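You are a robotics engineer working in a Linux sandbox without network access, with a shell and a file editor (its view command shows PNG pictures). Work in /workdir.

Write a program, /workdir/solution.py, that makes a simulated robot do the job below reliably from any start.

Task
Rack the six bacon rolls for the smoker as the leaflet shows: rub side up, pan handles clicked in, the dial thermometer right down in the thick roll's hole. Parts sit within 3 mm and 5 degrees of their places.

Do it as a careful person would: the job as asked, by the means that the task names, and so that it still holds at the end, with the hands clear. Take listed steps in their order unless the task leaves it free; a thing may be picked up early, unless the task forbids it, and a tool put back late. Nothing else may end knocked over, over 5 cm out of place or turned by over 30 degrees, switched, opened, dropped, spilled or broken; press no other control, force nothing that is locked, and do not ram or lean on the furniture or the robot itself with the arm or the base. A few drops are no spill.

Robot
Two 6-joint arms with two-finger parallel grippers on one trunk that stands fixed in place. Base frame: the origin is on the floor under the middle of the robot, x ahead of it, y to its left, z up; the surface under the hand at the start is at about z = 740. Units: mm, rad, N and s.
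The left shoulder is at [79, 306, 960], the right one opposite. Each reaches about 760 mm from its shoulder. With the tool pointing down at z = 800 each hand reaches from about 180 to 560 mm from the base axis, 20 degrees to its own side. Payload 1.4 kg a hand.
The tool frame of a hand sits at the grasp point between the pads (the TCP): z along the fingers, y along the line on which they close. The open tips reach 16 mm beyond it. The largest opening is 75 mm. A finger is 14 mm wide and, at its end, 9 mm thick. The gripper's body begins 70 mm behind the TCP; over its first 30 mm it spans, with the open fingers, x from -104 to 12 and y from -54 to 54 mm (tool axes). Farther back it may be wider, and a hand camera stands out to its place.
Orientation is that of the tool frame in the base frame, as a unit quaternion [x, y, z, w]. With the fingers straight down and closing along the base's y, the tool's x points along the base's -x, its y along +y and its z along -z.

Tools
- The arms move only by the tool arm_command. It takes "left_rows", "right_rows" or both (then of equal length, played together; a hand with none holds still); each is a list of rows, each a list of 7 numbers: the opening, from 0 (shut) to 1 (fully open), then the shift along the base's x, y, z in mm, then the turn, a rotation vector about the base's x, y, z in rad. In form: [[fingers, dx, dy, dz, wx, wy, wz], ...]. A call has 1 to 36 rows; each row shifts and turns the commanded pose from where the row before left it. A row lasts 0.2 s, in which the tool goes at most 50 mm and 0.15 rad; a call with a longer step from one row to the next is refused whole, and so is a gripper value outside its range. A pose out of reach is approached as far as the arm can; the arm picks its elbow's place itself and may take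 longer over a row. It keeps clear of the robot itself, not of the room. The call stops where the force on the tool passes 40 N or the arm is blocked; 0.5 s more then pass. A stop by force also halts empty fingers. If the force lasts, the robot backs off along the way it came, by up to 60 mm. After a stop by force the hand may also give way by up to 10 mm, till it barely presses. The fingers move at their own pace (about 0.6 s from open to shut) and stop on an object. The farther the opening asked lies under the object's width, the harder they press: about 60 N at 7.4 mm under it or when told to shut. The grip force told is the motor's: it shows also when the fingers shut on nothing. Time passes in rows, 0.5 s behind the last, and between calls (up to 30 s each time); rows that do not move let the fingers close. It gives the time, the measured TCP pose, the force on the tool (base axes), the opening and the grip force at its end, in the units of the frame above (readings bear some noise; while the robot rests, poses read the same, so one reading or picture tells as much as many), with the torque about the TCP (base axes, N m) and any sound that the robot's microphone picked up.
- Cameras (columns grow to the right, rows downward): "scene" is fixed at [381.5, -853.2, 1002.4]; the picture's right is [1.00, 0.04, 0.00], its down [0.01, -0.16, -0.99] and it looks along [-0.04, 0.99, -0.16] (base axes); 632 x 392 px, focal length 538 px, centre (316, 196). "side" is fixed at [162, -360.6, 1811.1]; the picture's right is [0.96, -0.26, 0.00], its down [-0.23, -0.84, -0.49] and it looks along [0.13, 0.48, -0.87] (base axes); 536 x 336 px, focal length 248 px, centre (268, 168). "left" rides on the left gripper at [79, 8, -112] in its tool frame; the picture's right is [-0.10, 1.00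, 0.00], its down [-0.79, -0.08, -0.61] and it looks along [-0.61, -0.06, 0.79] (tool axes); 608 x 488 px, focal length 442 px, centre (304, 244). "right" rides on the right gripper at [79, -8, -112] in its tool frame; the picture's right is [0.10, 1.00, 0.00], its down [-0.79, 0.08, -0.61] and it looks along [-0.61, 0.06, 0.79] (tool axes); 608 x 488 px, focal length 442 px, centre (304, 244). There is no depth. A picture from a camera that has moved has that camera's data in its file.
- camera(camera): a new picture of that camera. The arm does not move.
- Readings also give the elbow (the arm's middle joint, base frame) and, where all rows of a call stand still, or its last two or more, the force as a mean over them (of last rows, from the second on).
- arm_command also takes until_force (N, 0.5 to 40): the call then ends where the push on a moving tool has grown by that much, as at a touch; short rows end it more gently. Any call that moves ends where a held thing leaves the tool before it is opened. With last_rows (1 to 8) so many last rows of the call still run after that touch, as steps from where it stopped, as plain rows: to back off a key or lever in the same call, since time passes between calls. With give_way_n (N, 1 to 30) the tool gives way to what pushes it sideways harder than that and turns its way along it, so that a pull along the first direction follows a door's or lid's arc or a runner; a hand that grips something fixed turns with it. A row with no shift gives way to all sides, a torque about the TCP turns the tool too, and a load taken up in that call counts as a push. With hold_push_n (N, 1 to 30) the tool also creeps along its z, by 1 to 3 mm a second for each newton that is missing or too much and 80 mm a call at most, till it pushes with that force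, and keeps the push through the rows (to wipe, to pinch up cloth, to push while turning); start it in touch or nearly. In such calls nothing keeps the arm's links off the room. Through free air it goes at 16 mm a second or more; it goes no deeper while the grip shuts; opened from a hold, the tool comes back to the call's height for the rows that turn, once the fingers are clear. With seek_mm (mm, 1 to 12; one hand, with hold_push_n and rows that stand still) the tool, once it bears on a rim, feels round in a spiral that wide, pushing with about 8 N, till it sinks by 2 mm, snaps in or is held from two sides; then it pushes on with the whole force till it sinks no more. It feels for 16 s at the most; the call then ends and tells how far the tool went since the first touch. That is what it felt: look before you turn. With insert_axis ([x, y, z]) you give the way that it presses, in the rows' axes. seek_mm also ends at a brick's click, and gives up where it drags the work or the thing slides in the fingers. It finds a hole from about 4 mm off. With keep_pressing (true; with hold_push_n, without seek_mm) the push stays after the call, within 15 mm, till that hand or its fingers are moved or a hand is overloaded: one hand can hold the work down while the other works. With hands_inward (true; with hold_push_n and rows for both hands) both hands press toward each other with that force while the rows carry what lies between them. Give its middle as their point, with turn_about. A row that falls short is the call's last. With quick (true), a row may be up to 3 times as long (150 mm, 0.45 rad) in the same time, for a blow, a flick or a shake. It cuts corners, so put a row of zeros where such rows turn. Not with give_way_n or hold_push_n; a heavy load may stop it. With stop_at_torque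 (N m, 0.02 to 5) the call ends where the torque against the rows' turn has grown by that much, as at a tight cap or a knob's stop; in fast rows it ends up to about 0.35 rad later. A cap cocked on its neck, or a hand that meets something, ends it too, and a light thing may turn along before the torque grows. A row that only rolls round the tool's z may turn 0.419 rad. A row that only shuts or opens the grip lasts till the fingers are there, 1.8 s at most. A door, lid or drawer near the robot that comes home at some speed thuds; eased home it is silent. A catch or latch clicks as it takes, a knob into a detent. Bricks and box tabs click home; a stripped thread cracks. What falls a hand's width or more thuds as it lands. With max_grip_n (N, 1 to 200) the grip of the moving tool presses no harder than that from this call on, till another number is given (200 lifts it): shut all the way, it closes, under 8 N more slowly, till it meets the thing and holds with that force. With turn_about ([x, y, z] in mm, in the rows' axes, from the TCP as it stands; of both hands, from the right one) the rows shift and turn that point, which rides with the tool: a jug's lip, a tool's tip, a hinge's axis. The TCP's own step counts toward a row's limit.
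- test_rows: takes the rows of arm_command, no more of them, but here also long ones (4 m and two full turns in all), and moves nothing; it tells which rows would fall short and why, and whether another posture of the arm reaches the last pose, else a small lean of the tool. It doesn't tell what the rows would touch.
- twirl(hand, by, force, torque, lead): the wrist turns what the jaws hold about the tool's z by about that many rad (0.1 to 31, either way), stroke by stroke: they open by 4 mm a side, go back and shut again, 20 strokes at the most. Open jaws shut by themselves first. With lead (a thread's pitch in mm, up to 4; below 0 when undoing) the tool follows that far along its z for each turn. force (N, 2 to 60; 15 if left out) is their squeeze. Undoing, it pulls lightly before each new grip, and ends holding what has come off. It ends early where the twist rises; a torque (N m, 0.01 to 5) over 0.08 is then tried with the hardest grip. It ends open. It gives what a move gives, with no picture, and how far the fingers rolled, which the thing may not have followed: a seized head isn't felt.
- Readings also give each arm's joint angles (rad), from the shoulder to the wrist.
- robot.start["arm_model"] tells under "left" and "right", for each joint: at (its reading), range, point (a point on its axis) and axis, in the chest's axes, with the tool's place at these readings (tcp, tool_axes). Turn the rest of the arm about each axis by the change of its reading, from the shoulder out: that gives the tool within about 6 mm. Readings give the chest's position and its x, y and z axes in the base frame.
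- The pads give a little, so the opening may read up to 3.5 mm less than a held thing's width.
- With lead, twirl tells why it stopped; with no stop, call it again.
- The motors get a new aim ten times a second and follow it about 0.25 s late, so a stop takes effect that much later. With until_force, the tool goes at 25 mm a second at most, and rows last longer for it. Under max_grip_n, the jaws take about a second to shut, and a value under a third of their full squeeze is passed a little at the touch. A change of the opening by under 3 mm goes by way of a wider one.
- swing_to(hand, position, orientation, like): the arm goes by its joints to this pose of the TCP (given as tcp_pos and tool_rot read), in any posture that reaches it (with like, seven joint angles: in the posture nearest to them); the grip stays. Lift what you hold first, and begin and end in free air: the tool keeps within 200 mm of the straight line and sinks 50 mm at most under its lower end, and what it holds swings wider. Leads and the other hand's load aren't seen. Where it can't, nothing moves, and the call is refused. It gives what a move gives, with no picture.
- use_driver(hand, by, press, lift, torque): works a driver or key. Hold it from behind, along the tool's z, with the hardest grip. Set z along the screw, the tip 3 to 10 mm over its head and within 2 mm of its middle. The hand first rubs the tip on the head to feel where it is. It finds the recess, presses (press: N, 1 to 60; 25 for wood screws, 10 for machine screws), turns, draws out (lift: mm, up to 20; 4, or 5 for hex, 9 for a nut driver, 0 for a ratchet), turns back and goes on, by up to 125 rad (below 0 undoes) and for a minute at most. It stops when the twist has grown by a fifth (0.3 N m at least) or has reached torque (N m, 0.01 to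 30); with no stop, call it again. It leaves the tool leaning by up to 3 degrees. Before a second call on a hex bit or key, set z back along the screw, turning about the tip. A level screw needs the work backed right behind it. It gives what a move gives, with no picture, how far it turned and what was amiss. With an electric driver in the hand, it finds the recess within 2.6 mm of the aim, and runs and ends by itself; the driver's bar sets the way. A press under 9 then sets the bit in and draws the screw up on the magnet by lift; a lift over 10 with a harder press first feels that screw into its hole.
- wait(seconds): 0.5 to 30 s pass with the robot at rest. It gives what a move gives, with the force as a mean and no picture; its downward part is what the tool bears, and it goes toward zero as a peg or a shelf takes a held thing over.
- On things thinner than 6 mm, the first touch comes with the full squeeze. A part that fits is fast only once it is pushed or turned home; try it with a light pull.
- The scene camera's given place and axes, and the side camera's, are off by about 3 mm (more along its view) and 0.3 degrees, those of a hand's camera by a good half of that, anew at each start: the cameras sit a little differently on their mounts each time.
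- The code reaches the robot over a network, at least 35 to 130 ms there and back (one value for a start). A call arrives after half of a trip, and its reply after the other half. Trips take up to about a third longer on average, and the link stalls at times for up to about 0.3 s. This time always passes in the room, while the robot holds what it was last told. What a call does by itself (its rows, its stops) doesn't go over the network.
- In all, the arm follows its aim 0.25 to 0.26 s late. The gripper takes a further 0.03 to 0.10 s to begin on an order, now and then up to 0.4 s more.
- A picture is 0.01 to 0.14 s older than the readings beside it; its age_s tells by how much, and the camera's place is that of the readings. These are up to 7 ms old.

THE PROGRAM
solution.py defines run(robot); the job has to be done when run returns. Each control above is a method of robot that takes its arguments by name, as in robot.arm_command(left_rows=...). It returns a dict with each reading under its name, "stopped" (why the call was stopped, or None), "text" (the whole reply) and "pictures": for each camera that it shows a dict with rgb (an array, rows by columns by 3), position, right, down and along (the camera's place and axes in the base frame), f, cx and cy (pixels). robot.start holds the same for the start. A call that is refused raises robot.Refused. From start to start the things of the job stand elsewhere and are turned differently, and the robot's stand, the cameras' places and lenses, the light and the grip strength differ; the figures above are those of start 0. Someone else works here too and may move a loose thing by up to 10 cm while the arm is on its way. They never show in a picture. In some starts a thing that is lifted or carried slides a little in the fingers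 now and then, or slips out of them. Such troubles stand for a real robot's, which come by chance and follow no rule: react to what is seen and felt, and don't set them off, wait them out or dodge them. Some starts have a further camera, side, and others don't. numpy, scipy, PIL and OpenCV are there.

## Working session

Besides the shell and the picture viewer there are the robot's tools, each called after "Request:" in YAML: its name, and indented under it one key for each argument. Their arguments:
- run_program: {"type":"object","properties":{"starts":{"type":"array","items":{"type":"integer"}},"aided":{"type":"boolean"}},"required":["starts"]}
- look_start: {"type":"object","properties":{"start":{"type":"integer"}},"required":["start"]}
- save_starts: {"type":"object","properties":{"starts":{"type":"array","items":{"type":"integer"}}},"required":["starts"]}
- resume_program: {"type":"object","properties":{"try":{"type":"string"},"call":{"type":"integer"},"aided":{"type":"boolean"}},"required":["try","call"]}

Start 0 reads:
time: 0.0
left_tcp_pos: [325.8, 398.5, 972.3]
left_tool_rot: [0.0, 1.0, 0.0, 0.001]
left_ft_force: [-0.2, -0.4, 0.0]
left_moment: [0.02, 0.02, -0.01]
left_gripper_width: 75.0
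left_gripper_force: 0.1
left_joint angles: [-0.307, 0.201, 0.0, 1.635, 1.306, 1.571, -0.309]
left_elbow: [127.7, 321.9, 1218.3]
right_tcp_pos: [270.3, 40.8, 972.5]
right_tool_rot: [-0.001, 1.0, 0.0, 0.001]
right_ft_force: [-0.2, 0.6, -0.9]
right_moment: [0.02, 0.01, 0.01]
right_gripper_width: 74.9
right_gripper_force: 0.1
right_joint angles: [0.93, 0.632, 0.0, 1.019, 1.487, 1.573, 0.929]
right_elbow: [164.4, -158.5, 1172.8]
chest position: [-0.1, 0.0, 960.0]
chest axes: [[1.0, 0.0, 0.0], [0.0, 1.0, 0.0], [0.0, 0.0, 1.0]]
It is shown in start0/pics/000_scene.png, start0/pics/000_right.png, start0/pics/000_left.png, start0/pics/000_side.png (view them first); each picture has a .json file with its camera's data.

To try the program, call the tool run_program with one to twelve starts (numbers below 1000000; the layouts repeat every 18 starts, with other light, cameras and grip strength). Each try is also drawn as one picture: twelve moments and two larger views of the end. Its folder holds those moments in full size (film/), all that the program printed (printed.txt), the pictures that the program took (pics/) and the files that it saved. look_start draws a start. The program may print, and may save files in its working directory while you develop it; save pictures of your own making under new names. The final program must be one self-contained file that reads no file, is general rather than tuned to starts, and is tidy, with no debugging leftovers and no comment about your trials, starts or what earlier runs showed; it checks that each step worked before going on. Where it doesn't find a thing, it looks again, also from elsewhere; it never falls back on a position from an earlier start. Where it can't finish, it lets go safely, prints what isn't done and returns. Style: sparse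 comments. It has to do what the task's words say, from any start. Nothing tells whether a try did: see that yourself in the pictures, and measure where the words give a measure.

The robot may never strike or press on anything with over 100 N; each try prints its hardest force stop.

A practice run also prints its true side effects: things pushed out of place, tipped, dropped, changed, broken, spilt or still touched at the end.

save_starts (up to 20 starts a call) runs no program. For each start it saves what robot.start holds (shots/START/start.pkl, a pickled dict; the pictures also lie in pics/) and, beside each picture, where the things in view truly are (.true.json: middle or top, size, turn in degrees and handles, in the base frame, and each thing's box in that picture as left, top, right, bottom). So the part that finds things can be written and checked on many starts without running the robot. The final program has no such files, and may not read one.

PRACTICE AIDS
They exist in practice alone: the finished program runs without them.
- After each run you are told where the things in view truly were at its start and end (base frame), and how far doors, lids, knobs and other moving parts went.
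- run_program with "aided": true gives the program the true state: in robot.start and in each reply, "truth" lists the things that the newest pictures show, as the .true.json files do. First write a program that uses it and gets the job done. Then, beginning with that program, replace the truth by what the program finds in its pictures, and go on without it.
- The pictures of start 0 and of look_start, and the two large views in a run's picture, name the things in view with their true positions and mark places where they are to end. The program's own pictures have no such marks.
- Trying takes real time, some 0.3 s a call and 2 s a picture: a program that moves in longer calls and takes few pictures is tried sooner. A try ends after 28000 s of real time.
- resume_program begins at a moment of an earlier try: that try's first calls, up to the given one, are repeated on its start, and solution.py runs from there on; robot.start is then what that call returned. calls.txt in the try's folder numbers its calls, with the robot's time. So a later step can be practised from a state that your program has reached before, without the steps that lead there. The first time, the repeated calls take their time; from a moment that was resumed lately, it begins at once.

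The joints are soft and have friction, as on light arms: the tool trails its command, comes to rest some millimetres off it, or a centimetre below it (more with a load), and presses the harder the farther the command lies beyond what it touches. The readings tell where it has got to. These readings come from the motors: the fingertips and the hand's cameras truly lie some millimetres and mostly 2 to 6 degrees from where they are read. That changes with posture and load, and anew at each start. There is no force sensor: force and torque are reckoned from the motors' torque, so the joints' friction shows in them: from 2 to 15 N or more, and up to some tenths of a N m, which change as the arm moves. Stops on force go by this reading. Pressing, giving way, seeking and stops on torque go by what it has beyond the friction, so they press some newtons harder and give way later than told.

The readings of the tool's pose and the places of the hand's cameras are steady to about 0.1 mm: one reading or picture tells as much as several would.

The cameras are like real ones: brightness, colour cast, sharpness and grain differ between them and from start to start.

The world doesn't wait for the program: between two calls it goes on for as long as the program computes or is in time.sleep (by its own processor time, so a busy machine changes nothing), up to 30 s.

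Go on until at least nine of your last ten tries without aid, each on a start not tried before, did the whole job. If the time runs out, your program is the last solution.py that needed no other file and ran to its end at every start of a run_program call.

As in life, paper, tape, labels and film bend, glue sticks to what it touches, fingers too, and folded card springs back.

```bash
cd /workdir; ls -laR . | head -50; cat start0/pics/*.json | head -200; nproc; free -g; python3 -c "import cv2, scipy, numpy; print(cv2.__version__, scipy.__version__, numpy.__version__)"
```

```text
.:
total 16
drwxr-xr-x  4 agent agent 4096 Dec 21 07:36 .
drwxr-xr-x 22 root  root  4096 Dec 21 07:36 ..
drwxr-xr-x  2 agent agent 4096 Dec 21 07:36 pics
drwxr-xr-x  3 agent agent 4096 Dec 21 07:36 start0

./pics:
total 8
drwxr-xr-x 2 agent agent 4096 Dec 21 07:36 .
drwxr-xr-x 4 agent agent 4096 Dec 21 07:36 ..

./start0:
total 12
drwxr-xr-x 3 agent agent 4096 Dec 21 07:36 .
drwxr-xr-x 4 agent agent 4096 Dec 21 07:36 ..
drwxr-xr-x 2 agent agent 4096 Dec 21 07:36 pics

./start0/pics:
total 1396
drwxr-xr-x 2 agent agent   4096 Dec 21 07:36 .
drwxr-xr-x 3 agent agent   4096 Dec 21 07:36 ..
-rw-r--r-- 1 agent agent    198 Jan  1  1970 000_left.json
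-rw-r--r-- 1 agent agent 381522 Jan  1  1970 000_left.png
-rw-r--r-- 1 agent agent    194 Jan  1  1970 000_right.json
-rw-r--r-- 1 agent agent 364800 Jan  1  1970 000_right.png
-rw-r--r-- 1 agent agent    196 Jan  1  1970 000_scene.json
-rw-r--r-- 1 agent agent 377582 Jan  1  1970 000_scene.png
-rw-r--r-- 1 agent agent    196 Jan  1  1970 000_side.json
-rw-r--r-- 1 agent agent 268404 Jan  1  1970 000_side.png
{"position": [246.8, 406.6, 1084.1], "right": [0.0981, 0.9952, -0.0001], "down": [0.7873, -0.0775, 0.6117], "along": [0.6087, -0.0602, -0.7911], "f": 442.2, "cx": 304.0, "cy": 244.0, "age_s": 0.038}{"position": [191.5, 33.4, 1085.4], "right": [-0.0994, 0.995, -0.0008], "down": [0.7863, 0.079, 0.6128], "along": [0.6098, 0.0603, -0.7902], "f": 442.2, "cx": 304.0, "cy": 244.0, "age_s": 0.046}{"position": [381.5, -853.2, 1002.4], "right": [0.9992, 0.0403, 0.0], "down": [0.0066, -0.1643, -0.9864], "along": [-0.0397, 0.9856, -0.1644], "f": 538.5, "cx": 316.0, "cy": 196.0, "age_s": 0.037}{"position": [162.0, -360.6, 1811.1], "right": [0.9648, -0.2631, 0.0], "down": [-0.2288, -0.8391, -0.4934], "along": [0.1298, 0.476, -0.8698], "f": 247.7, "cx": 268.0, "cy": 168.0, "age_s": 0.019}2
               total        used        free      shared  buff/cache   available
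Mem:               3           0           3           0           0           3
Swap:              0           0           0
4.12.0 1.16.1 2.3.5
```

View /workdir/start0/pics/000_scene.png

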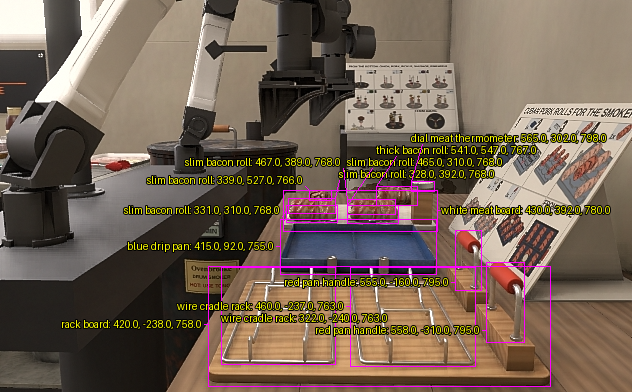

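View /workdir/start0/pics/000_right.png

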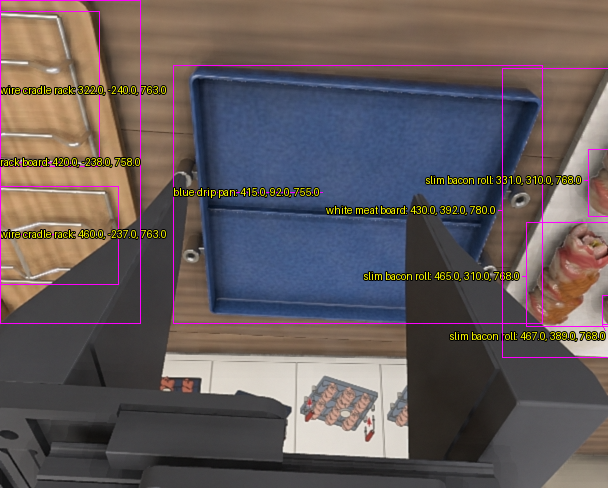

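View /workdir/start0/pics/000_left.png

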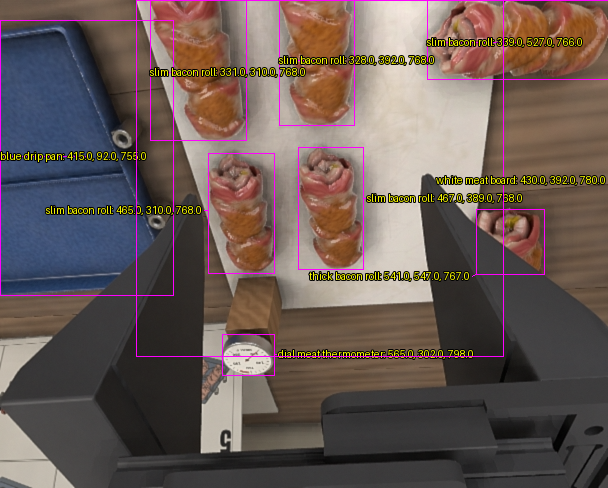

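View /workdir/start0/pics/000_side.png

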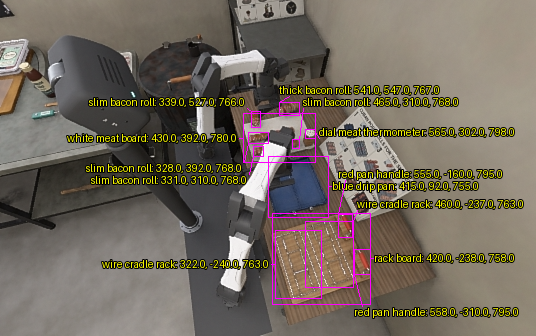

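Request:
save_starts:
  starts: [0,1,2,3,4,5,6,7,8,9,10,11,12,13,14,15,16,17]

```text
shots/0: start.pkl, pics/000_scene.true.json, pics/000_right.true.json, pics/000_left.true.json, pics/000_side.true.json
shots/1: start.pkl, pics/000_scene.true.json, pics/000_right.true.json, pics/000_left.true.json, pics/000_side.true.json
shots/2: start.pkl, pics/000_scene.true.json, pics/000_right.true.json, pics/000_left.true.json, pics/000_side.true.json
shots/3: start.pkl, pics/000_scene.true.json, pics/000_right.true.json, pics/000_left.true.json, pics/000_side.true.json
shots/4: start.pkl, pics/000_scene.true.json, pics/000_right.true.json, pics/000_left.true.json, pics/000_side.true.json
shots/5: start.pkl, pics/000_scene.true.json, pics/000_right.true.json, pics/000_left.true.json, pics/000_side.true.json
shots/6: start.pkl, pics/000_scene.true.json, pics/000_right.true.json, pics/000_left.true.json, pics/000_side.true.json
shots/7: start.pkl, pics/000_scene.true.json, pics/000_right.true.json, pics/000_left.true.json, pics/000_side.true.json
shots/8: start.pkl, pics/000_scene.true.json, pics/000_right.true.json, pics/000_left.true.json, pics/000_side.true.json
shots/9: start.pkl, pics/000_scene.true.json, pics/000_right.true.json, pics/000_left.true.json, pics/000_side.true.json
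shots/10: start.pkl, pics/000_scene.true.json, pics/000_right.true.json, pics/000_left.true.json, pics/000_side.true.json
shots/11: start.pkl, pics/000_scene.true.json, pics/000_right.true.json, pics/000_left.true.json, pics/000_side.true.json
shots/12: start.pkl, pics/000_scene.true.json, pics/000_right.true.json, pics/000_left.true.json, pics/000_side.true.json
shots/13: start.pkl, pics/000_scene.true.json, pics/000_right.true.json, pics/000_left.true.json, pics/000_side.true.json
shots/14: start.pkl, pics/000_scene.true.json, pics/000_right.true.json, pics/000_left.true.json, pics/000_side.true.json
shots/15: start.pkl, pics/000_scene.true.json, pics/000_right.true.json, pics/000_left.true.json, pics/000_side.true.json
shots/16: start.pkl, pics/000_scene.true.json, pics/000_right.true.json, pics/000_left.true.json, pics/000_side.true.json
shots/17: start.pkl, pics/000_scene.true.json, pics/000_right.true.json, pics/000_left.true.json, pics/000_side.true.json
```

```bash
cd /workdir; ls -R shots/0; cat shots/0/pics/000_side.true.json; echo; python3 -c "
import pickle
d=pickle.load(open('shots/0/start.pkl','rb'))
for k,v in d.items():
    if k=='pictures':
        for c,p in v.items(): print(c,{a:(b.shape if a=='rgb' else b) for a,b in p.items()})
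    else: print(k,v)
"
```

```text
shots/0:
pics
start.pkl

shots/0/pics:
000_left.json
000_left.png
000_left.true.json
000_right.json
000_right.png
000_right.true.json
000_scene.json
000_scene.png
000_scene.true.json
000_side.json
000_side.png
000_side.true.json
{"time_s": 0.0, "things": [{"name": "blue drip pan", "centre": [415.0, 92.0, 755.0], "size": [293.0, 246.0, 30.0], "yaw": -90.0, "tilt": 0, "foot_top_z": [740.0, 770.0], "box": [268, 156, 328, 217]}, {"name": "wire cradle rack", "centre": [322.0, -240.0, 763.0], "size": [242.0, 114.0, 27.0], "yaw": -89.0, "tilt": 0, "foot_top_z": [750.0, 777.0], "box": [275, 230, 321, 298]}, {"name": "wire cradle rack", "centre": [460.0, -237.0, 763.0], "size": [242.0, 114.0, 27.0], "yaw": -89.0, "tilt": 0, "foot_top_z": [750.0, 777.0], "box": [305, 221, 353, 287]}, {"name": "slim bacon roll", "centre": [339.0, 527.0, 766.0], "size": [43.0, 102.0, 36.0], "yaw": -10.0, "tilt": 11, "foot_top_z": [738.0, 793.0], "box": [251, 111, 260, 127]}, {"name": "slim bacon roll", "centre": [328.0, 392.0, 768.0], "size": [43.0, 102.0, 36.0], "yaw": -93.0, "tilt": 0, "foot_top_z": [750.0, 786.0], "box": [248, 132, 268, 143]}, {"name": "slim bacon roll", "centre": [331.0, 310.0, 768.0], "size": [43.0, 102.0, 36.0], "yaw": -89.0, "tilt": 0, "foot_top_z": [750.0, 786.0], "box": [253, 146, 263, 156]}, {"name": "slim bacon roll", "centre": [465.0, 310.0, 768.0], "size": [43.0, 102.0, 36.0], "yaw": -92.0, "tilt": 0, "foot_top_z": [750.0, 786.0], "box": [292, 139, 299, 148]}, {"name": "slim bacon roll", "centre": [467.0, 389.0, 768.0], "size": [43.0, 102.0, 36.0], "yaw": -87.0, "tilt": 0, "foot_top_z": [750.0, 786.0]}, {"name": "thick bacon roll", "centre": [541.0, 547.0, 767.0], "size": [54.0, 108.0, 46.0], "yaw": -78.0, "tilt": 39, "foot_top_z": [732.0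, 802.0], "box": [279, 102, 299, 115]}, {"name": "dial meat thermometer", "centre": [565.0, 302.0, 798.0], "size": [47.0, 47.0, 81.0], "yaw": -90.0, "tilt": 0, "foot_top_z": [758.0, 839.0], "box": [305, 129, 315, 138]}, {"name": "red pan handle", "centre": [555.0, -160.0, 795.0], "size": [19.0, 92.0, 82.0], "yaw": 1.0, "tilt": 0, "foot_top_z": [754.0, 835.0], "box": [338, 214, 352, 237]}, {"name": "red pan handle", "centre": [558.0, -310.0, 795.0], "size": [19.0, 92.0, 82.0], "yaw": 1.0, "tilt": 0, "foot_top_z": [754.0, 835.0], "box": [354, 249, 370, 274]}, {"name": "white meat board", "centre": [430.0, 392.0, 780.0], "size": [245.0, 330.0, 80.0], "yaw": -90.0, "tilt": 0, "foot_top_z": [740.0, 820.0], "box": [243, 113, 315, 162]}, {"name": "rack board", "centre": [420.0, -238.0, 758.0], "size": [280.0, 330.0, 36.0], "yaw": -89.0, "tilt": 0, "foot_top_z": [740.0, 776.0], "box": [272, 213, 370, 304]}]}
stopped None
text time: 0.0
left_tcp_pos: [325.8, 398.5, 972.3]
left_tool_rot: [0.0, 1.0, 0.0, 0.001]
left_ft_force: [-0.2, -0.4, 0.0]
left_moment: [0.02, 0.02, -0.01]
left_gripper_width: 75.0
left_gripper_force: 0.1
left_joint angles: [-0.307, 0.201, 0.0, 1.635, 1.306, 1.571, -0.309]
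left_elbow: [127.7, 321.9, 1218.3]
right_tcp_pos: [270.3, 40.8, 972.5]
right_tool_rot: [-0.001, 1.0, 0.0, 0.001]
right_ft_force: [-0.2, 0.6, -0.9]
right_moment: [0.02, 0.01, 0.01]
right_gripper_width: 74.9
right_gripper_force: 0.1
right_joint angles: [0.93, 0.632, 0.0, 1.019, 1.487, 1.573, 0.929]
right_elbow: [164.4, -158.5, 1172.8]
chest position: [-0.1, 0.0, 960.0]
chest axes: [[1.0, 0.0, 0.0], [0.0, 1.0, 0.0], [0.0, 0.0, 1.0]]
time 0.0
left_tcp_pos [325.8, 398.5, 972.3]
left_tool_rot [0.0, 1.0, 0.0, 0.001]
left_ft_force [-0.2, -0.4, 0.0]
left_moment [0.02, 0.02, -0.01]
left_gripper_width 75.0
left_gripper_force 0.1
left_joint angles [-0.307, 0.201, 0.0, 1.635, 1.306, 1.571, -0.309]
left_elbow [127.7, 321.9, 1218.3]
right_tcp_pos [270.3, 40.8, 972.5]
right_tool_rot [-0.001, 1.0, 0.0, 0.001]
right_ft_force [-0.2, 0.6, -0.9]
right_moment [0.02, 0.01, 0.01]
right_gripper_width 74.9
right_gripper_force 0.1
right_joint angles [0.93, 0.632, 0.0, 1.019, 1.487, 1.573, 0.929]
right_elbow [164.4, -158.5, 1172.8]
chest position [-0.1, 0.0, 960.0]
chest axes [[1.0, 0.0, 0.0], [0.0, 1.0, 0.0], [0.0, 0.0, 1.0]]
scene {'position': array([ 381.5, -853.2, 1002.4]), 'right': array([0.9992, 0.0403, 0.    ]), 'down': array([ 0.0066, -0.1643, -0.9864]), 'along': array([-0.0397,  0.9856, -0.1644]), 'f': 538.5, 'cx': 316.0, 'cy': 196.0, 'age_s': 0.037, 'rgb': (392, 632, 3)}
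right {'position': array([ 191.5,   33.4, 1085.4]), 'right': array([-9.94e-02,  9.95e-01, -8.00e-04]), 'down': array([0.7863, 0.079 , 0.6128]), 'along': array([ 0.6098,  0.0603, -0.7902]), 'f': 442.2, 'cx': 304.0, 'cy': 244.0, 'age_s': 0.046, 'rgb': (488, 608, 3)}
left {'position': array([ 246.8,  406.6, 1084.1]), 'right': array([ 9.810e-02,  9.952e-01, -1.000e-04]), 'down': array([ 0.7873, -0.0775,  0.6117]), 'along': array([ 0.6087, -0.0602, -0.7911]), 'f': 442.2, 'cx': 304.0, 'cy': 244.0, 'age_s': 0.038, 'rgb': (488, 608, 3)}
side {'position': array([ 162. , -360.6, 1811.1]), 'right': array([ 0.9648, -0.2631,  0.    ]), 'down': array([-0.2288, -0.8391, -0.4934]), 'along': array([ 0.1298,  0.476 , -0.8698]), 'f': 247.7, 'cx': 268.0, 'cy': 168.0, 'age_s': 0.019, 'rgb': (336, 536, 3)}
arm_model {'left': {'at': [-0.30805, 0.20019, 0.0, 1.63485, 1.30516, 1.57132, -0.30875], 'range': [[-2.58309, 3.01942], [-1.53589, 2.05949], [0.0, 0.0], [0.03491, 3.05433], [-1.53589, 1.53589], [0.03491, 3.10669], [-2.05949, 2.05949]], 'point': [[60.0, 300.0, -40.9], [79.1, 306.0, 0.0], [79.1, 306.0, 0.0], [129.1, 322.0, 258.7], [369.4, 398.4, 252.6], [407.1, 410.4, 178.7], [369.5, 398.5, 143.3]], 'axis': [[0.0, 0.0, -1.0], [-0.3032, 0.9529, 0.0], [0.0, 0.0, 0.0], [-0.3032, 0.9529, 0.0], [-0.3032, 0.9529, 0.0], [0.9529, 0.3032, 0.0013], [-0.0011, -0.0009, 1.0]], 'slides': [False, False, False, False, False, False, False], 'tcp': [325.7, 398.6, 12.3], 'tool_axes': [[-1.0, 0.0008, -0.0011], [0.0008, 1.0, 0.0009], [0.0011, 0.0009, -1.0]]}, 'right': {'at': [0.93044, 0.63216, 0.0, 1.01997, 1.48772, 1.57254, 0.92852], 'range': [[-2.58309, 3.01942], [-1.53589, 2.05949], [0.0, 0.0], [0.03491, 3.05433], [-1.53589, 1.53589], [0.03491, 3.10669], [-2.05949, 2.05949]], 'point': [[60.0, -300.0, -40.9], [71.9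, -283.9, 0.0], [71.9, -283.9, 0.0], [165.1, -158.9, 213.0], [313.9, 40.9, 252.9], [337.6, 72.6, 178.9], [314.1, 41.0, 143.6]], 'axis': [[0.0, 0.0, 1.0], [-0.8019, 0.5974, 0.0], [0.0, 0.0, 0.0], [-0.8019, 0.5974, 0.0], [-0.8019, 0.5974, 0.0], [-0.5974, -0.8019, -0.0017], [0.0025, 0.0003, -1.0]], 'slides': [False, False, False, False, False, False, False], 'tcp': [270.4, 40.9, 12.5], 'tool_axes': [[-1.0, -0.002, -0.0025], [-0.002, 1.0, 0.0003], [0.0025, 0.0003, -1.0]]}}
```

```bash
cd /workdir; mkdir -p tmp; cat > tmp/a.py <<'E'
import json,glob,pickle
for s in range(18):
    d=pickle.load(open(f'shots/{s}/start.pkl','rb'))
    print('==',s,list(d['pictures']),d['left_tcp_pos'],d['right_tcp_pos'],d['chest position'],d['pictures']['scene']['position'],d['pictures']['scene']['rgb'].shape,d['pictures']['left']['f'],d['pictures']['left']['rgb'].shape)
    th={}
    for f in glob.glob(f'shots/{s}/pics/*.true.json'):
        for t in json.load(open(f))['things']:
            th[(t['name'],tuple(t['centre']))]=t
    for k in sorted(th):
        t=th[k]; print('   ',t['name'],t['centre'],t['size'],t['yaw'],t['tilt'], {a:b for a,b in t.items() if a not in ('name','centre','size','yaw','tilt','box','foot_top_z')})
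E
python3 tmp/a.py
```

```text
== 0 ['scene', 'right', 'left', 'side'] [325.8, 398.5, 972.3] [270.3, 40.8, 972.5] [-0.1, 0.0, 960.0] [ 381.5 -853.2 1002.4] (392, 632, 3) 442.2 (488, 608, 3)
    blue drip pan [415.0, 92.0, 755.0] [293.0, 246.0, 30.0] -90.0 0 {}
    dial meat thermometer [565.0, 302.0, 798.0] [47.0, 47.0, 81.0] -90.0 0 {}
    rack board [420.0, -238.0, 758.0] [280.0, 330.0, 36.0] -89.0 0 {}
    red pan handle [555.0, -160.0, 795.0] [19.0, 92.0, 82.0] 1.0 0 {}
    red pan handle [558.0, -310.0, 795.0] [19.0, 92.0, 82.0] 1.0 0 {}
    slim bacon roll [328.0, 392.0, 768.0] [43.0, 102.0, 36.0] -93.0 0 {}
    slim bacon roll [331.0, 310.0, 768.0] [43.0, 102.0, 36.0] -89.0 0 {}
    slim bacon roll [339.0, 527.0, 766.0] [43.0, 102.0, 36.0] -10.0 11 {}
    slim bacon roll [465.0, 310.0, 768.0] [43.0, 102.0, 36.0] -92.0 0 {}
    slim bacon roll [467.0, 389.0, 768.0] [43.0, 102.0, 36.0] -87.0 0 {}
    thick bacon roll [541.0, 547.0, 767.0] [54.0, 108.0, 46.0] -78.0 39 {}
    white meat board [430.0, 392.0, 780.0] [245.0, 330.0, 80.0] -90.0 0 {}
    wire cradle rack [322.0, -240.0, 763.0] [242.0, 114.0, 27.0] -89.0 0 {}
    wire cradle rack [460.0, -237.0, 763.0] [242.0, 114.0, 27.0] -89.0 0 {}
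== 1 ['scene', 'right', 'left', 'side'] [281.2, 278.3, 972.0] [272.9, 15.0, 972.5] [-0.0, 0.1, 960.0] [-1398.8 -1395.4  1688.3] (392, 632, 3) 442.2 (488, 608, 3)
    blue drip pan [415.0, 42.0, 755.0] [293.0, 246.0, 30.0] -90.0 0 {}
    dial meat thermometer [565.0, 252.0, 798.0] [47.0, 47.0, 81.0] -90.0 0 {}
    rack board [425.0, -274.0, 758.0] [280.0, 330.0, 36.0] -90.0 0 {}
    red pan handle [561.0, -198.0, 795.0] [19.0, 92.0, 82.0] 0.0 0 {}
    red pan handle [562.0, -348.0, 795.0] [19.0, 92.0, 82.0] 0.0 0 {}
    slim bacon roll [295.0, 459.0, 768.0] [43.0, 102.0, 36.0] -79.0 0 {}
    slim bacon roll [328.0, 342.0, 768.0] [43.0, 102.0, 36.0] -93.0 0 {}
    slim bacon roll [331.0, 260.0, 768.0] [43.0, 102.0, 36.0] -89.0 0 {}
    slim bacon roll [465.0, 260.0, 768.0] [43.0, 102.0, 36.0] -92.0 0 {}
    slim bacon roll [467.0, 339.0, 768.0] [43.0, 102.0, 36.0] -87.0 0 {}
    thick bacon roll [488.0, 501.0, 767.0] [54.0, 108.0, 46.0] -64.0 24 {}
    white meat board [430.0, 342.0, 780.0] [245.0, 330.0, 80.0] -90.0 0 {}
    wire cradle rack [327.0, -275.0, 763.0] [242.0, 114.0, 27.0] -90.0 0 {}
    wire cradle rack [465.0, -274.0, 763.0] [242.0, 114.0, 27.0] -90.0 0 {}
== 2 ['scene', 'right', 'left', 'side'] [282.0, 401.9, 1030.2] [315.3, -347.3, 967.6] [-0.1, 0.0, 959.9] [ -590.7 -1399.7  1547.5] (392, 632, 3) 442.2 (488, 608, 3)
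    blue drip pan [365.0, 42.0, 755.0] [293.0, 246.0, 30.0] -90.0 0 {}
    dial meat thermometer [517.0, 253.0, 798.0] [47.0, 47.0, 81.0] -90.0 0 {}
    rack board [376.0, -296.0, 758.0] [280.0, 330.0, 36.0] -90.0 0 {}
    red pan handle [512.0, -220.0, 795.0] [19.0, 92.0, 82.0] 0.0 0 {}
    red pan handle [513.0, -370.0, 795.0] [19.0, 92.0, 82.0] 0.0 0 {}
    slim bacon roll [265.0, 459.0, 768.0] [43.0, 102.0, 36.0] -144.0 0 {}
    slim bacon roll [280.0, 342.0, 768.0] [43.0, 102.0, 36.0] -93.0 0 {}
    slim bacon roll [283.0, 260.0, 768.0] [43.0, 102.0, 36.0] -89.0 0 {}
    slim bacon roll [417.0, 261.0, 768.0] [43.0, 102.0, 36.0] -92.0 0 {}
    slim bacon roll [419.0, 340.0, 768.0] [43.0, 102.0, 36.0] -87.0 0 {}
    thick bacon roll [463.0, 483.0, 770.0] [54.0, 108.0, 46.0] -174.0 9 {}
    white meat board [382.0, 343.0, 780.0] [245.0, 330.0, 80.0] -90.0 0 {}
    wire cradle rack [278.0, -297.0, 763.0] [242.0, 114.0, 27.0] -90.0 0 {}
    wire cradle rack [416.0, -296.0, 763.0] [242.0, 114.0, 27.0] -90.0 0 {}
== 3 ['scene', 'right', 'left', 'side'] [284.8, 435.4, 972.5] [315.8, -348.2, 968.8] [-0.0, 0.1, 960.2] [ -247.7 -1512.1  1480.3] (392, 632, 3) 442.2 (488, 608, 3)
    blue drip pan [315.0, 42.0, 755.0] [293.0, 246.0, 30.0] -90.0 0 {}
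    dial meat thermometer [442.0, 250.0, 798.0] [47.0, 47.0, 81.0] -92.0 0 {}
    rack board [328.0, -266.0, 758.0] [280.0, 330.0, 36.0] -89.0 0 {}
    red pan handle [463.0, -189.0, 795.0] [19.0, 92.0, 82.0] 1.0 0 {}
    red pan handle [465.0, -339.0, 795.0] [19.0, 92.0, 82.0] 1.0 0 {}
    slim bacon roll [208.0, 266.0, 768.0] [43.0, 102.0, 36.0] -91.0 0 {}
    slim bacon roll [208.0, 348.0, 768.0] [43.0, 102.0, 36.0] -95.0 0 {}
    slim bacon roll [229.0, 455.0, 768.0] [43.0, 102.0, 36.0] -12.0 0 {}
    slim bacon roll [342.0, 262.0, 768.0] [43.0, 102.0, 36.0] -94.0 0 {}
    slim bacon roll [347.0, 341.0, 768.0] [43.0, 102.0, 36.0] -89.0 0 {}
    thick bacon roll [353.0, 423.0, 773.0] [54.0, 108.0, 46.0] -93.0 0 {}
    white meat board [310.0, 345.0, 780.0] [245.0, 330.0, 80.0] -92.0 0 {}
    wire cradle rack [230.0, -267.0, 763.0] [242.0, 114.0, 27.0] -89.0 0 {}
    wire cradle rack [368.0, -265.0, 763.0] [242.0, 114.0, 27.0] -89.0 0 {}
== 4 ['scene', 'right', 'left', 'side'] [283.4, 392.0, 1027.9] [314.6, -352.8, 970.5] [0.1, -0.0, 960.0] [  296.2 -1278.1  1062.9] (392, 632, 3) 442.2 (488, 608, 3)
    blue drip pan [365.0, 42.0, 755.0] [293.0, 246.0, 30.0] -90.0 0 {}
    dial meat thermometer [515.0, 256.0, 798.0] [47.0, 47.0, 81.0] -89.0 0 {}
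    rack board [377.0, -309.0, 758.0] [280.0, 330.0, 36.0] -89.0 0 {}
    red pan handle [511.0, -230.0, 795.0] [19.0, 92.0, 82.0] 1.0 0 {}
    red pan handle [515.0, -380.0, 795.0] [19.0, 92.0, 82.0] 1.0 0 {}
    slim bacon roll [276.0, 342.0, 768.0] [43.0, 102.0, 36.0] -92.0 0 {}
    slim bacon roll [281.0, 260.0, 768.0] [43.0, 102.0, 36.0] -88.0 0 {}
    slim bacon roll [285.0, 416.0, 768.0] [43.0, 102.0, 36.0] -70.0 0 {}
    slim bacon roll [415.0, 262.0, 768.0] [43.0, 102.0, 36.0] -91.0 0 {}
    slim bacon roll [415.0, 341.0, 768.0] [43.0, 102.0, 36.0] -86.0 0 {}
    thick bacon roll [417.0, 424.0, 773.0] [54.0, 108.0, 46.0] -90.0 0 {}
    white meat board [378.0, 344.0, 780.0] [245.0, 330.0, 80.0] -89.0 0 {}
    wire cradle rack [279.0, -311.0, 763.0] [242.0, 114.0, 27.0] -89.0 0 {}
    wire cradle rack [417.0, -308.0, 763.0] [242.0, 114.0, 27.0] -89.0 0 {}
== 5 ['scene', 'right', 'left', 'side'] [271.4, 285.1, 972.1] [301.4, -387.7, 970.2] [0.1, 0.1, 959.9] [-1242.1 -1050.3  1549.2] (392, 632, 3) 442.2 (488, 608, 3)
    blue drip pan [365.0, -58.0, 755.0] [293.0, 246.0, 30.0] -90.0 0 {}
    dial meat thermometer [542.0, 189.0, 798.0] [47.0, 47.0, 81.0] -90.0 0 {}
    rack board [376.0, -403.0, 758.0] [280.0, 330.0, 36.0] -88.0 0 {}
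    red pan handle [510.0, -323.0, 795.0] [19.0, 92.0, 82.0] 2.0 0 {}
    red pan handle [515.0, -473.0, 795.0] [19.0, 92.0, 82.0] 2.0 0 {}
    slim bacon roll [298.0, 426.0, 764.0] [43.0, 102.0, 36.0] -43.0 10 {}
    slim bacon roll [306.0, 281.0, 768.0] [43.0, 102.0, 36.0] -93.0 0 {}
    slim bacon roll [308.0, 199.0, 768.0] [43.0, 102.0, 36.0] -89.0 0 {}
    slim bacon roll [442.0, 198.0, 768.0] [43.0, 102.0, 36.0] -92.0 0 {}
    slim bacon roll [445.0, 277.0, 768.0] [43.0, 102.0, 36.0] -87.0 0 {}
    thick bacon roll [493.0, 426.0, 769.0] [54.0, 108.0, 46.0] 125.0 10 {}
    white meat board [408.0, 280.0, 780.0] [245.0, 330.0, 80.0] -90.0 0 {}
    wire cradle rack [279.0, -406.0, 763.0] [242.0, 114.0, 27.0] -88.0 0 {}
    wire cradle rack [416.0, -401.0, 763.0] [242.0, 114.0, 27.0] -88.0 0 {}
== 6 ['scene', 'right', 'left', 'side'] [308.7, 331.3, 972.5] [315.3, -347.8, 989.0] [-0.1, 0.2, 959.9] [-586.  -903.4 1360.7] (392, 632, 3) 442.2 (488, 608, 3)
    blue drip pan [415.0, 92.0, 755.0] [293.0, 246.0, 30.0] -90.0 0 {}
    dial meat thermometer [557.0, 310.0, 798.0] [47.0, 47.0, 81.0] -93.0 0 {}
    rack board [417.0, -220.0, 758.0] [280.0, 330.0, 36.0] -94.0 0 {}
    red pan handle [548.0, -304.0, 795.0] [19.0, 92.0, 82.0] -4.0 0 {}
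    red pan handle [558.0, -154.0, 795.0] [19.0, 92.0, 82.0] -4.0 0 {}
    slim bacon roll [323.0, 328.0, 768.0] [43.0, 102.0, 36.0] -92.0 0 {}
    slim bacon roll [324.0, 410.0, 768.0] [43.0, 102.0, 36.0] -96.0 0 {}
    slim bacon roll [330.0, 492.0, 768.0] [43.0, 102.0, 36.0] -91.0 0 {}
    slim bacon roll [457.0, 322.0, 768.0] [43.0, 102.0, 36.0] -95.0 0 {}
    slim bacon roll [463.0, 401.0, 768.0] [43.0, 102.0, 36.0] -90.0 0 {}
    thick bacon roll [518.0, 523.0, 773.0] [54.0, 108.0, 46.0] -4.0 0 {}
    white meat board [426.0, 406.0, 780.0] [245.0, 330.0, 80.0] -93.0 0 {}
    wire cradle rack [319.0, -214.0, 763.0] [242.0, 114.0, 27.0] -94.0 0 {}
    wire cradle rack [457.0, -223.0, 763.0] [242.0, 114.0, 27.0] -94.0 0 {}
== 7 ['scene', 'right', 'left', 'side'] [314.1, 331.8, 1008.8] [302.4, -387.2, 970.1] [0.1, 0.0, 960.0] [ -114.6 -1341.6  1142.5] (392, 632, 3) 442.2 (488, 608, 3)
    blue drip pan [365.0, -58.0, 755.0] [293.0, 246.0, 30.0] -90.0 0 {}
    dial meat thermometer [502.0, 187.0, 798.0] [47.0, 47.0, 81.0] -88.0 0 {}
    rack board [369.0, -401.0, 758.0] [280.0, 330.0, 36.0] -90.0 0 {}
    red pan handle [505.0, -477.0, 795.0] [19.0, 92.0, 82.0] 0.0 0 {}
    red pan handle [506.0, -327.0, 795.0] [19.0, 92.0, 82.0] 0.0 0 {}
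    slim bacon roll [262.0, 268.0, 768.0] [43.0, 102.0, 36.0] -91.0 0 {}
    slim bacon roll [268.0, 186.0, 768.0] [43.0, 102.0, 36.0] -87.0 0 {}
    slim bacon roll [279.0, 406.0, 766.0] [43.0, 102.0, 36.0] -179.0 10 {}
    slim bacon roll [401.0, 270.0, 768.0] [43.0, 102.0, 36.0] -85.0 0 {}
    slim bacon roll [402.0, 191.0, 768.0] [43.0, 102.0, 36.0] -90.0 0 {}
    thick bacon roll [401.0, 353.0, 773.0] [54.0, 108.0, 46.0] -89.0 0 {}
    white meat board [364.0, 272.0, 780.0] [245.0, 330.0, 80.0] -88.0 0 {}
    wire cradle rack [271.0, -401.0, 763.0] [242.0, 114.0, 27.0] -90.0 0 {}
    wire cradle rack [409.0, -401.0, 763.0] [242.0, 114.0, 27.0] -90.0 0 {}
== 8 ['scene', 'right', 'left', 'side'] [293.7, 264.7, 1034.2] [273.3, -2.6, 972.8] [0.1, 0.0, 960.0] [   -6.1 -1264.1  1206.5] (392, 632, 3) 442.2 (488, 608, 3)
    blue drip pan [465.0, -8.0, 755.0] [293.0, 246.0, 30.0] -90.0 0 {}
    dial meat thermometer [592.0, 210.0, 798.0] [47.0, 47.0, 81.0] -90.0 0 {}
    red pan handle [598.0, -267.0, 795.0] [19.0, 92.0, 82.0] 2.0 0 {}
    red pan handle [603.0, -416.0, 795.0] [19.0, 92.0, 82.0] 2.0 0 {}
    slim bacon roll [349.0, 398.0, 768.0] [43.0, 102.0, 36.0] -94.0 0 {}
    slim bacon roll [355.0, 301.0, 768.0] [43.0, 102.0, 36.0] -93.0 0 {}
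    slim bacon roll [358.0, 219.0, 768.0] [43.0, 102.0, 36.0] -89.0 0 {}
    slim bacon roll [492.0, 218.0, 768.0] [43.0, 102.0, 36.0] -92.0 0 {}
    slim bacon roll [494.0, 297.0, 768.0] [43.0, 102.0, 36.0] -87.0 0 {}
    thick bacon roll [538.0, 448.0, 769.0] [54.0, 108.0, 46.0] -31.0 8 {}
    white meat board [457.0, 300.0, 780.0] [245.0, 330.0, 80.0] -90.0 0 {}
    wire cradle rack [367.0, -349.0, 763.0] [242.0, 114.0, 27.0] -88.0 0 {}
    wire cradle rack [504.0, -344.0, 763.0] [242.0, 114.0, 27.0] -88.0 0 {}
== 9 ['scene', 'right', 'left', 'side'] [298.0, 310.3, 972.4] [273.0, -10.6, 972.6] [-0.0, 0.0, 960.1] [  125.1 -1311.3  1116. ] (392, 632, 3) 442.2 (488, 608, 3)
    blue drip pan [465.0, -8.0, 755.0] [293.0, 246.0, 30.0] -90.0 0 {}
    dial meat thermometer [615.0, 202.0, 798.0] [47.0, 47.0, 81.0] -90.0 0 {}
    red pan handle [604.0, -426.0, 795.0] [19.0, 92.0, 82.0] -3.0 0 {}
    red pan handle [611.0, -277.0, 795.0] [19.0, 92.0, 82.0] -3.0 0 {}
    slim bacon roll [378.0, 292.0, 768.0] [43.0, 102.0, 36.0] -93.0 0 {}
    slim bacon roll [381.0, 210.0, 768.0] [43.0, 102.0, 36.0] -89.0 0 {}
    slim bacon roll [383.0, 428.0, 765.0] [43.0, 102.0, 36.0] 124.0 14 {}
    slim bacon roll [515.0, 210.0, 768.0] [43.0, 102.0, 36.0] -92.0 0 {}
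    slim bacon roll [517.0, 289.0, 768.0] [43.0, 102.0, 36.0] -87.0 0 {}
    thick bacon roll [520.0, 372.0, 773.0] [54.0, 108.0, 46.0] -91.0 0 {}
    white meat board [480.0, 292.0, 780.0] [245.0, 330.0, 80.0] -90.0 0 {}
    wire cradle rack [374.0, -340.0, 763.0] [242.0, 114.0, 27.0] -93.0 0 {}
    wire cradle rack [511.0, -347.0, 763.0] [242.0, 114.0, 27.0] -93.0 0 {}
== 10 ['scene', 'right', 'left', 'side'] [300.6, 312.9, 1004.1] [314.6, -347.3, 969.3] [-0.0, -0.0, 959.8] [  80.6 -908.4  965.4] (392, 632, 3) 442.2 (488, 608, 3)
    blue drip pan [365.0, 42.0, 755.0] [293.0, 246.0, 30.0] -90.0 0 {}
    dial meat thermometer [497.0, 261.0, 798.0] [47.0, 47.0, 81.0] -93.0 0 {}
    rack board [370.0, -277.0, 758.0] [280.0, 330.0, 36.0] -87.0 0 {}
    red pan handle [502.0, -196.0, 795.0] [19.0, 92.0, 82.0] 3.0 0 {}
    red pan handle [509.0, -346.0, 795.0] [19.0, 92.0, 82.0] 3.0 0 {}
    slim bacon roll [264.0, 283.0, 768.0] [43.0, 102.0, 36.0] -92.0 0 {}
    slim bacon roll [266.0, 365.0, 768.0] [43.0, 102.0, 36.0] -96.0 0 {}
    slim bacon roll [272.0, 446.0, 768.0] [43.0, 102.0, 36.0] -91.0 0 {}
    slim bacon roll [397.0, 274.0, 768.0] [43.0, 102.0, 36.0] -95.0 0 {}
    slim bacon roll [404.0, 353.0, 768.0] [43.0, 102.0, 36.0] -90.0 0 {}
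    thick bacon roll [441.0, 513.0, 763.0] [54.0, 108.0, 46.0] -107.0 0 {}
    white meat board [367.0, 358.0, 780.0] [245.0, 330.0, 80.0] -93.0 0 {}
    wire cradle rack [272.0, -282.0, 763.0] [242.0, 114.0, 27.0] -87.0 0 {}
    wire cradle rack [410.0, -275.0, 763.0] [242.0, 114.0, 27.0] -87.0 0 {}
== 11 ['scene', 'right', 'left', 'side'] [327.0, 380.2, 972.3] [306.7, -377.4, 970.8] [0.2, 0.1, 960.1] [-1042.9  -970.1  1550.9] (392, 632, 3) 442.2 (488, 608, 3)
    blue drip pan [515.0, 42.0, 755.0] [293.0, 246.0, 30.0] -90.0 0 {}
    dial meat thermometer [665.0, 258.0, 798.0] [47.0, 47.0, 81.0] -88.0 0 {}
    rack board [510.0, -285.0, 758.0] [280.0, 330.0, 36.0] -89.0 0 {}
    red pan handle [645.0, -208.0, 795.0] [19.0, 92.0, 82.0] 1.0 0 {}
    red pan handle [648.0, -358.0, 795.0] [19.0, 92.0, 82.0] 1.0 0 {}
    slim bacon roll [391.0, 451.0, 768.0] [43.0, 102.0, 36.0] -63.0 0 {}
    slim bacon roll [425.0, 338.0, 768.0] [43.0, 102.0, 36.0] -91.0 0 {}
    slim bacon roll [431.0, 256.0, 768.0] [43.0, 102.0, 36.0] -87.0 0 {}
    slim bacon roll [564.0, 341.0, 768.0] [43.0, 102.0, 36.0] -85.0 0 {}
    slim bacon roll [565.0, 262.0, 768.0] [43.0, 102.0, 36.0] -90.0 0 {}
    thick bacon roll [582.0, 487.0, 770.0] [54.0, 108.0, 46.0] -3.0 9 {}
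    white meat board [527.0, 342.0, 780.0] [245.0, 330.0, 80.0] -88.0 0 {}
    wire cradle rack [413.0, -287.0, 763.0] [242.0, 114.0, 27.0] -89.0 0 {}
    wire cradle rack [550.0, -285.0, 763.0] [242.0, 114.0, 27.0] -89.0 0 {}
== 12 ['scene', 'right', 'left', 'side'] [306.0, 385.5, 972.3] [307.9, -370.7, 969.5] [0.3, 0.2, 959.9] [ 152.8 -942.1 1044.4] (392, 632, 3) 442.2 (488, 608, 3)
    blue drip pan [415.0, -8.0, 755.0] [293.0, 246.0, 30.0] -90.0 0 {}
    dial meat thermometer [561.0, 232.0, 798.0] [47.0, 47.0, 81.0] -88.0 0 {}
    rack board [432.0, -312.0, 758.0] [280.0, 330.0, 36.0] -90.0 0 {}
    red pan handle [568.0, -387.0, 795.0] [19.0, 92.0, 82.0] 0.0 0 {}
    red pan handle [568.0, -237.0, 795.0] [19.0, 92.0, 82.0] 0.0 0 {}
    slim bacon roll [321.0, 313.0, 768.0] [43.0, 102.0, 36.0] -91.0 0 {}
    slim bacon roll [327.0, 231.0, 768.0] [43.0, 102.0, 36.0] -87.0 0 {}
    slim bacon roll [347.0, 488.0, 760.0] [43.0, 102.0, 36.0] -12.0 3 {}
    slim bacon roll [460.0, 315.0, 768.0] [43.0, 102.0, 36.0] -85.0 0 {}
    slim bacon roll [461.0, 236.0, 768.0] [43.0, 102.0, 36.0] -90.0 0 {}
    thick bacon roll [527.0, 493.0, 767.0] [54.0, 108.0, 46.0] 83.0 77 {}
    white meat board [423.0, 317.0, 780.0] [245.0, 330.0, 80.0] -88.0 0 {}
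    wire cradle rack [334.0, -313.0, 763.0] [242.0, 114.0, 27.0] -90.0 0 {}
    wire cradle rack [472.0, -312.0, 763.0] [242.0, 114.0, 27.0] -90.0 0 {}
== 13 ['scene', 'right', 'left', 'side'] [342.2, 263.8, 972.4] [295.3, -402.8, 971.1] [-0.0, -0.1, 960.0] [ -62.5 -986.7  991.9] (392, 632, 3) 442.2 (488, 608, 3)
    blue drip pan [415.0, -58.0, 755.0] [293.0, 246.0, 30.0] -90.0 0 {}
    dial meat thermometer [558.0, 174.0, 798.0] [47.0, 47.0, 81.0] -91.0 0 {}
    rack board [421.0, -376.0, 758.0] [280.0, 330.0, 36.0] -89.0 0 {}
    red pan handle [556.0, -299.0, 795.0] [19.0, 92.0, 82.0] 1.0 0 {}
    red pan handle [558.0, -449.0, 795.0] [19.0, 92.0, 82.0] 1.0 0 {}
    slim bacon roll [322.0, 266.0, 768.0] [43.0, 102.0, 36.0] -94.0 0 {}
    slim bacon roll [324.0, 184.0, 768.0] [43.0, 102.0, 36.0] -90.0 0 {}
    slim bacon roll [345.0, 360.0, 768.0] [43.0, 102.0, 36.0] -34.0 0 {}
    slim bacon roll [458.0, 183.0, 768.0] [43.0, 102.0, 36.0] -93.0 0 {}
    slim bacon roll [461.0, 262.0, 768.0] [43.0, 102.0, 36.0] -88.0 0 {}
    thick bacon roll [488.0, 369.0, 773.0] [54.0, 108.0, 46.0] -101.0 0 {}
    white meat board [424.0, 265.0, 780.0] [245.0, 330.0, 80.0] -91.0 0 {}
    wire cradle rack [323.0, -377.0, 763.0] [242.0, 114.0, 27.0] -89.0 0 {}
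    wire cradle rack [461.0, -375.0, 763.0] [242.0, 114.0, 27.0] -89.0 0 {}
== 14 ['scene', 'right', 'left', 'side'] [342.7, 352.8, 972.4] [274.1, 8.9, 972.3] [0.1, 0.1, 959.9] [  -76.  -1485.2  1548. ] (392, 632, 3) 442.2 (488, 608, 3)
    blue drip pan [465.0, 42.0, 755.0] [293.0, 246.0, 30.0] -90.0 0 {}
    dial meat thermometer [602.0, 265.0, 798.0] [47.0, 47.0, 81.0] -92.0 0 {}
    rack board [470.0, -267.0, 758.0] [280.0, 330.0, 36.0] -89.0 0 {}
    red pan handle [604.0, -189.0, 795.0] [19.0, 92.0, 82.0] 1.0 0 {}
    red pan handle [608.0, -339.0, 795.0] [19.0, 92.0, 82.0] 1.0 0 {}
    slim bacon roll [341.0, 449.0, 768.0] [43.0, 102.0, 36.0] 79.0 0 {}
    slim bacon roll [368.0, 281.0, 768.0] [43.0, 102.0, 36.0] -91.0 0 {}
    slim bacon roll [368.0, 363.0, 768.0] [43.0, 102.0, 36.0] -95.0 0 {}
    slim bacon roll [502.0, 276.0, 768.0] [43.0, 102.0, 36.0] -94.0 0 {}
    slim bacon roll [507.0, 355.0, 768.0] [43.0, 102.0, 36.0] -89.0 0 {}
    thick bacon roll [540.0, 522.0, 767.0] [54.0, 108.0, 46.0] -57.0 21 {}
    white meat board [470.0, 359.0, 780.0] [245.0, 330.0, 80.0] -92.0 0 {}
    wire cradle rack [372.0, -270.0, 763.0] [242.0, 114.0, 27.0] -89.0 0 {}
    wire cradle rack [510.0, -266.0, 763.0] [242.0, 114.0, 27.0] -89.0 0 {}
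== 15 ['scene', 'right', 'left', 'side'] [281.3, 276.9, 995.3] [303.7, -384.6, 953.7] [0.2, 0.1, 960.1] [-1084.5 -1694.8  1673.7] (392, 632, 3) 442.2 (488, 608, 3)
    blue drip pan [415.0, -8.0, 755.0] [293.0, 246.0, 30.0] -90.0 0 {}
    dial meat thermometer [552.0, 178.0, 765.0] [47.0, 47.0, 81.0] 86.0 94 {}
    rack board [418.0, -327.0, 758.0] [280.0, 330.0, 36.0] -91.0 0 {}
    red pan handle [552.0, -405.0, 795.0] [19.0, 92.0, 82.0] -1.0 0 {}
    red pan handle [556.0, -255.0, 795.0] [19.0, 92.0, 82.0] -1.0 0 {}
    slim bacon roll [312.0, 235.0, 768.0] [43.0, 102.0, 36.0] -94.0 0 {}
    slim bacon roll [316.0, 317.0, 768.0] [43.0, 102.0, 36.0] -98.0 0 {}
    slim bacon roll [361.0, 416.0, 768.0] [43.0, 102.0, 36.0] 19.0 0 {}
    slim bacon roll [446.0, 224.0, 768.0] [43.0, 102.0, 36.0] -97.0 0 {}
    slim bacon roll [454.0, 302.0, 768.0] [43.0, 102.0, 36.0] -92.0 0 {}
    thick bacon roll [502.0, 415.0, 773.0] [54.0, 108.0, 46.0] 132.0 0 {}
    white meat board [418.0, 308.0, 780.0] [245.0, 330.0, 80.0] -95.0 0 {}
    wire cradle rack [320.0, -324.0, 763.0] [242.0, 114.0, 27.0] -91.0 0 {}
    wire cradle rack [458.0, -328.0, 763.0] [242.0, 114.0, 27.0] -91.0 0 {}
== 16 ['scene', 'right', 'left', 'side'] [330.8, 378.0, 972.4] [273.0, 15.6, 972.5] [-0.0, 0.1, 960.1] [ 118.8 -876.7 1000.7] (392, 632, 3) 442.2 (488, 608, 3)
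    blue drip pan [515.0, 92.0, 755.0] [293.0, 246.0, 30.0] -90.0 0 {}
    dial meat thermometer [654.0, 314.0, 798.0] [47.0, 47.0, 81.0] -87.0 0 {}
    rack board [513.0, -262.0, 758.0] [280.0, 330.0, 36.0] -89.0 0 {}
    red pan handle [647.0, -185.0, 795.0] [19.0, 92.0, 82.0] 1.0 0 {}
    red pan handle [650.0, -335.0, 795.0] [19.0, 92.0, 82.0] 1.0 0 {}
    slim bacon roll [397.0, 522.0, 767.0] [43.0, 102.0, 36.0] 160.0 12 {}
    slim bacon roll [413.0, 392.0, 768.0] [43.0, 102.0, 36.0] -90.0 0 {}
    slim bacon roll [420.0, 311.0, 768.0] [43.0, 102.0, 36.0] -86.0 0 {}
    slim bacon roll [552.0, 396.0, 768.0] [43.0, 102.0, 36.0] -84.0 0 {}
    slim bacon roll [554.0, 317.0, 768.0] [43.0, 102.0, 36.0] -89.0 0 {}
    thick bacon roll [619.0, 575.0, 767.0] [54.0, 108.0, 46.0] -103.0 77 {}
    white meat board [515.0, 397.0, 780.0] [245.0, 330.0, 80.0] -87.0 0 {}
    wire cradle rack [415.0, -264.0, 763.0] [242.0, 114.0, 27.0] -89.0 0 {}
    wire cradle rack [553.0, -262.0, 763.0] [242.0, 114.0, 27.0] -89.0 0 {}
== 17 ['scene', 'right', 'left', 'side'] [308.9, 246.6, 972.1] [270.5, -30.1, 997.2] [-0.2, -0.1, 959.9] [    9.6 -1223.1  1299.3] (392, 632, 3) 442.2 (488, 608, 3)
    blue drip pan [415.0, -8.0, 755.0] [293.0, 246.0, 30.0] -90.0 0 {}
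    dial meat thermometer [544.0, 195.0, 798.0] [47.0, 47.0, 81.0] -95.0 0 {}
    rack board [427.0, -317.0, 758.0] [280.0, 330.0, 36.0] -87.0 0 {}
    red pan handle [560.0, -236.0, 795.0] [19.0, 92.0, 82.0] 3.0 0 {}
    red pan handle [566.0, -386.0, 795.0] [19.0, 92.0, 82.0] 3.0 0 {}
    slim bacon roll [311.0, 222.0, 768.0] [43.0, 102.0, 36.0] -94.0 0 {}
    slim bacon roll [315.0, 304.0, 768.0] [43.0, 102.0, 36.0] -98.0 0 {}
    slim bacon roll [359.0, 409.0, 768.0] [43.0, 102.0, 36.0] -6.0 0 {}
    slim bacon roll [445.0, 211.0, 768.0] [43.0, 102.0, 36.0] -97.0 0 {}
    slim bacon roll [453.0, 290.0, 768.0] [43.0, 102.0, 36.0] -92.0 0 {}
    thick bacon roll [507.0, 400.0, 773.0] [54.0, 108.0, 46.0] -166.0 0 {}
    white meat board [417.0, 296.0, 780.0] [245.0, 330.0, 80.0] -95.0 0 {}
    wire cradle rack [329.0, -322.0, 763.0] [242.0, 114.0, 27.0] -87.0 0 {}
    wire cradle rack [467.0, -315.0, 763.0] [242.0, 114.0, 27.0] -87.0 0 {}
```

```bash
cd /workdir; cat > tmp/b.py <<'E'
import cv2,numpy as np
for cam in ['scene','side']:
  for g in range(2):
    ims=[]
    for s in range(g*9,g*9+9):
        im=cv2.imread(f'shots/{s}/pics/000_{cam}.png')
        if im is None: im=np.zeros((392,632,3),np.uint8)
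        im=cv2.resize(im,(632,392)); cv2.putText(im,str(s),(5,25),0,1,(0,255,255),2)
        ims.append(im)
    cv2.imwrite(f'tmp/{cam}{g}.png',np.vstack([np.hstack(ims[i*3:i*3+3]) for i in range(3)]))
E
python3 tmp/b.py
```

```text
(no output)
```

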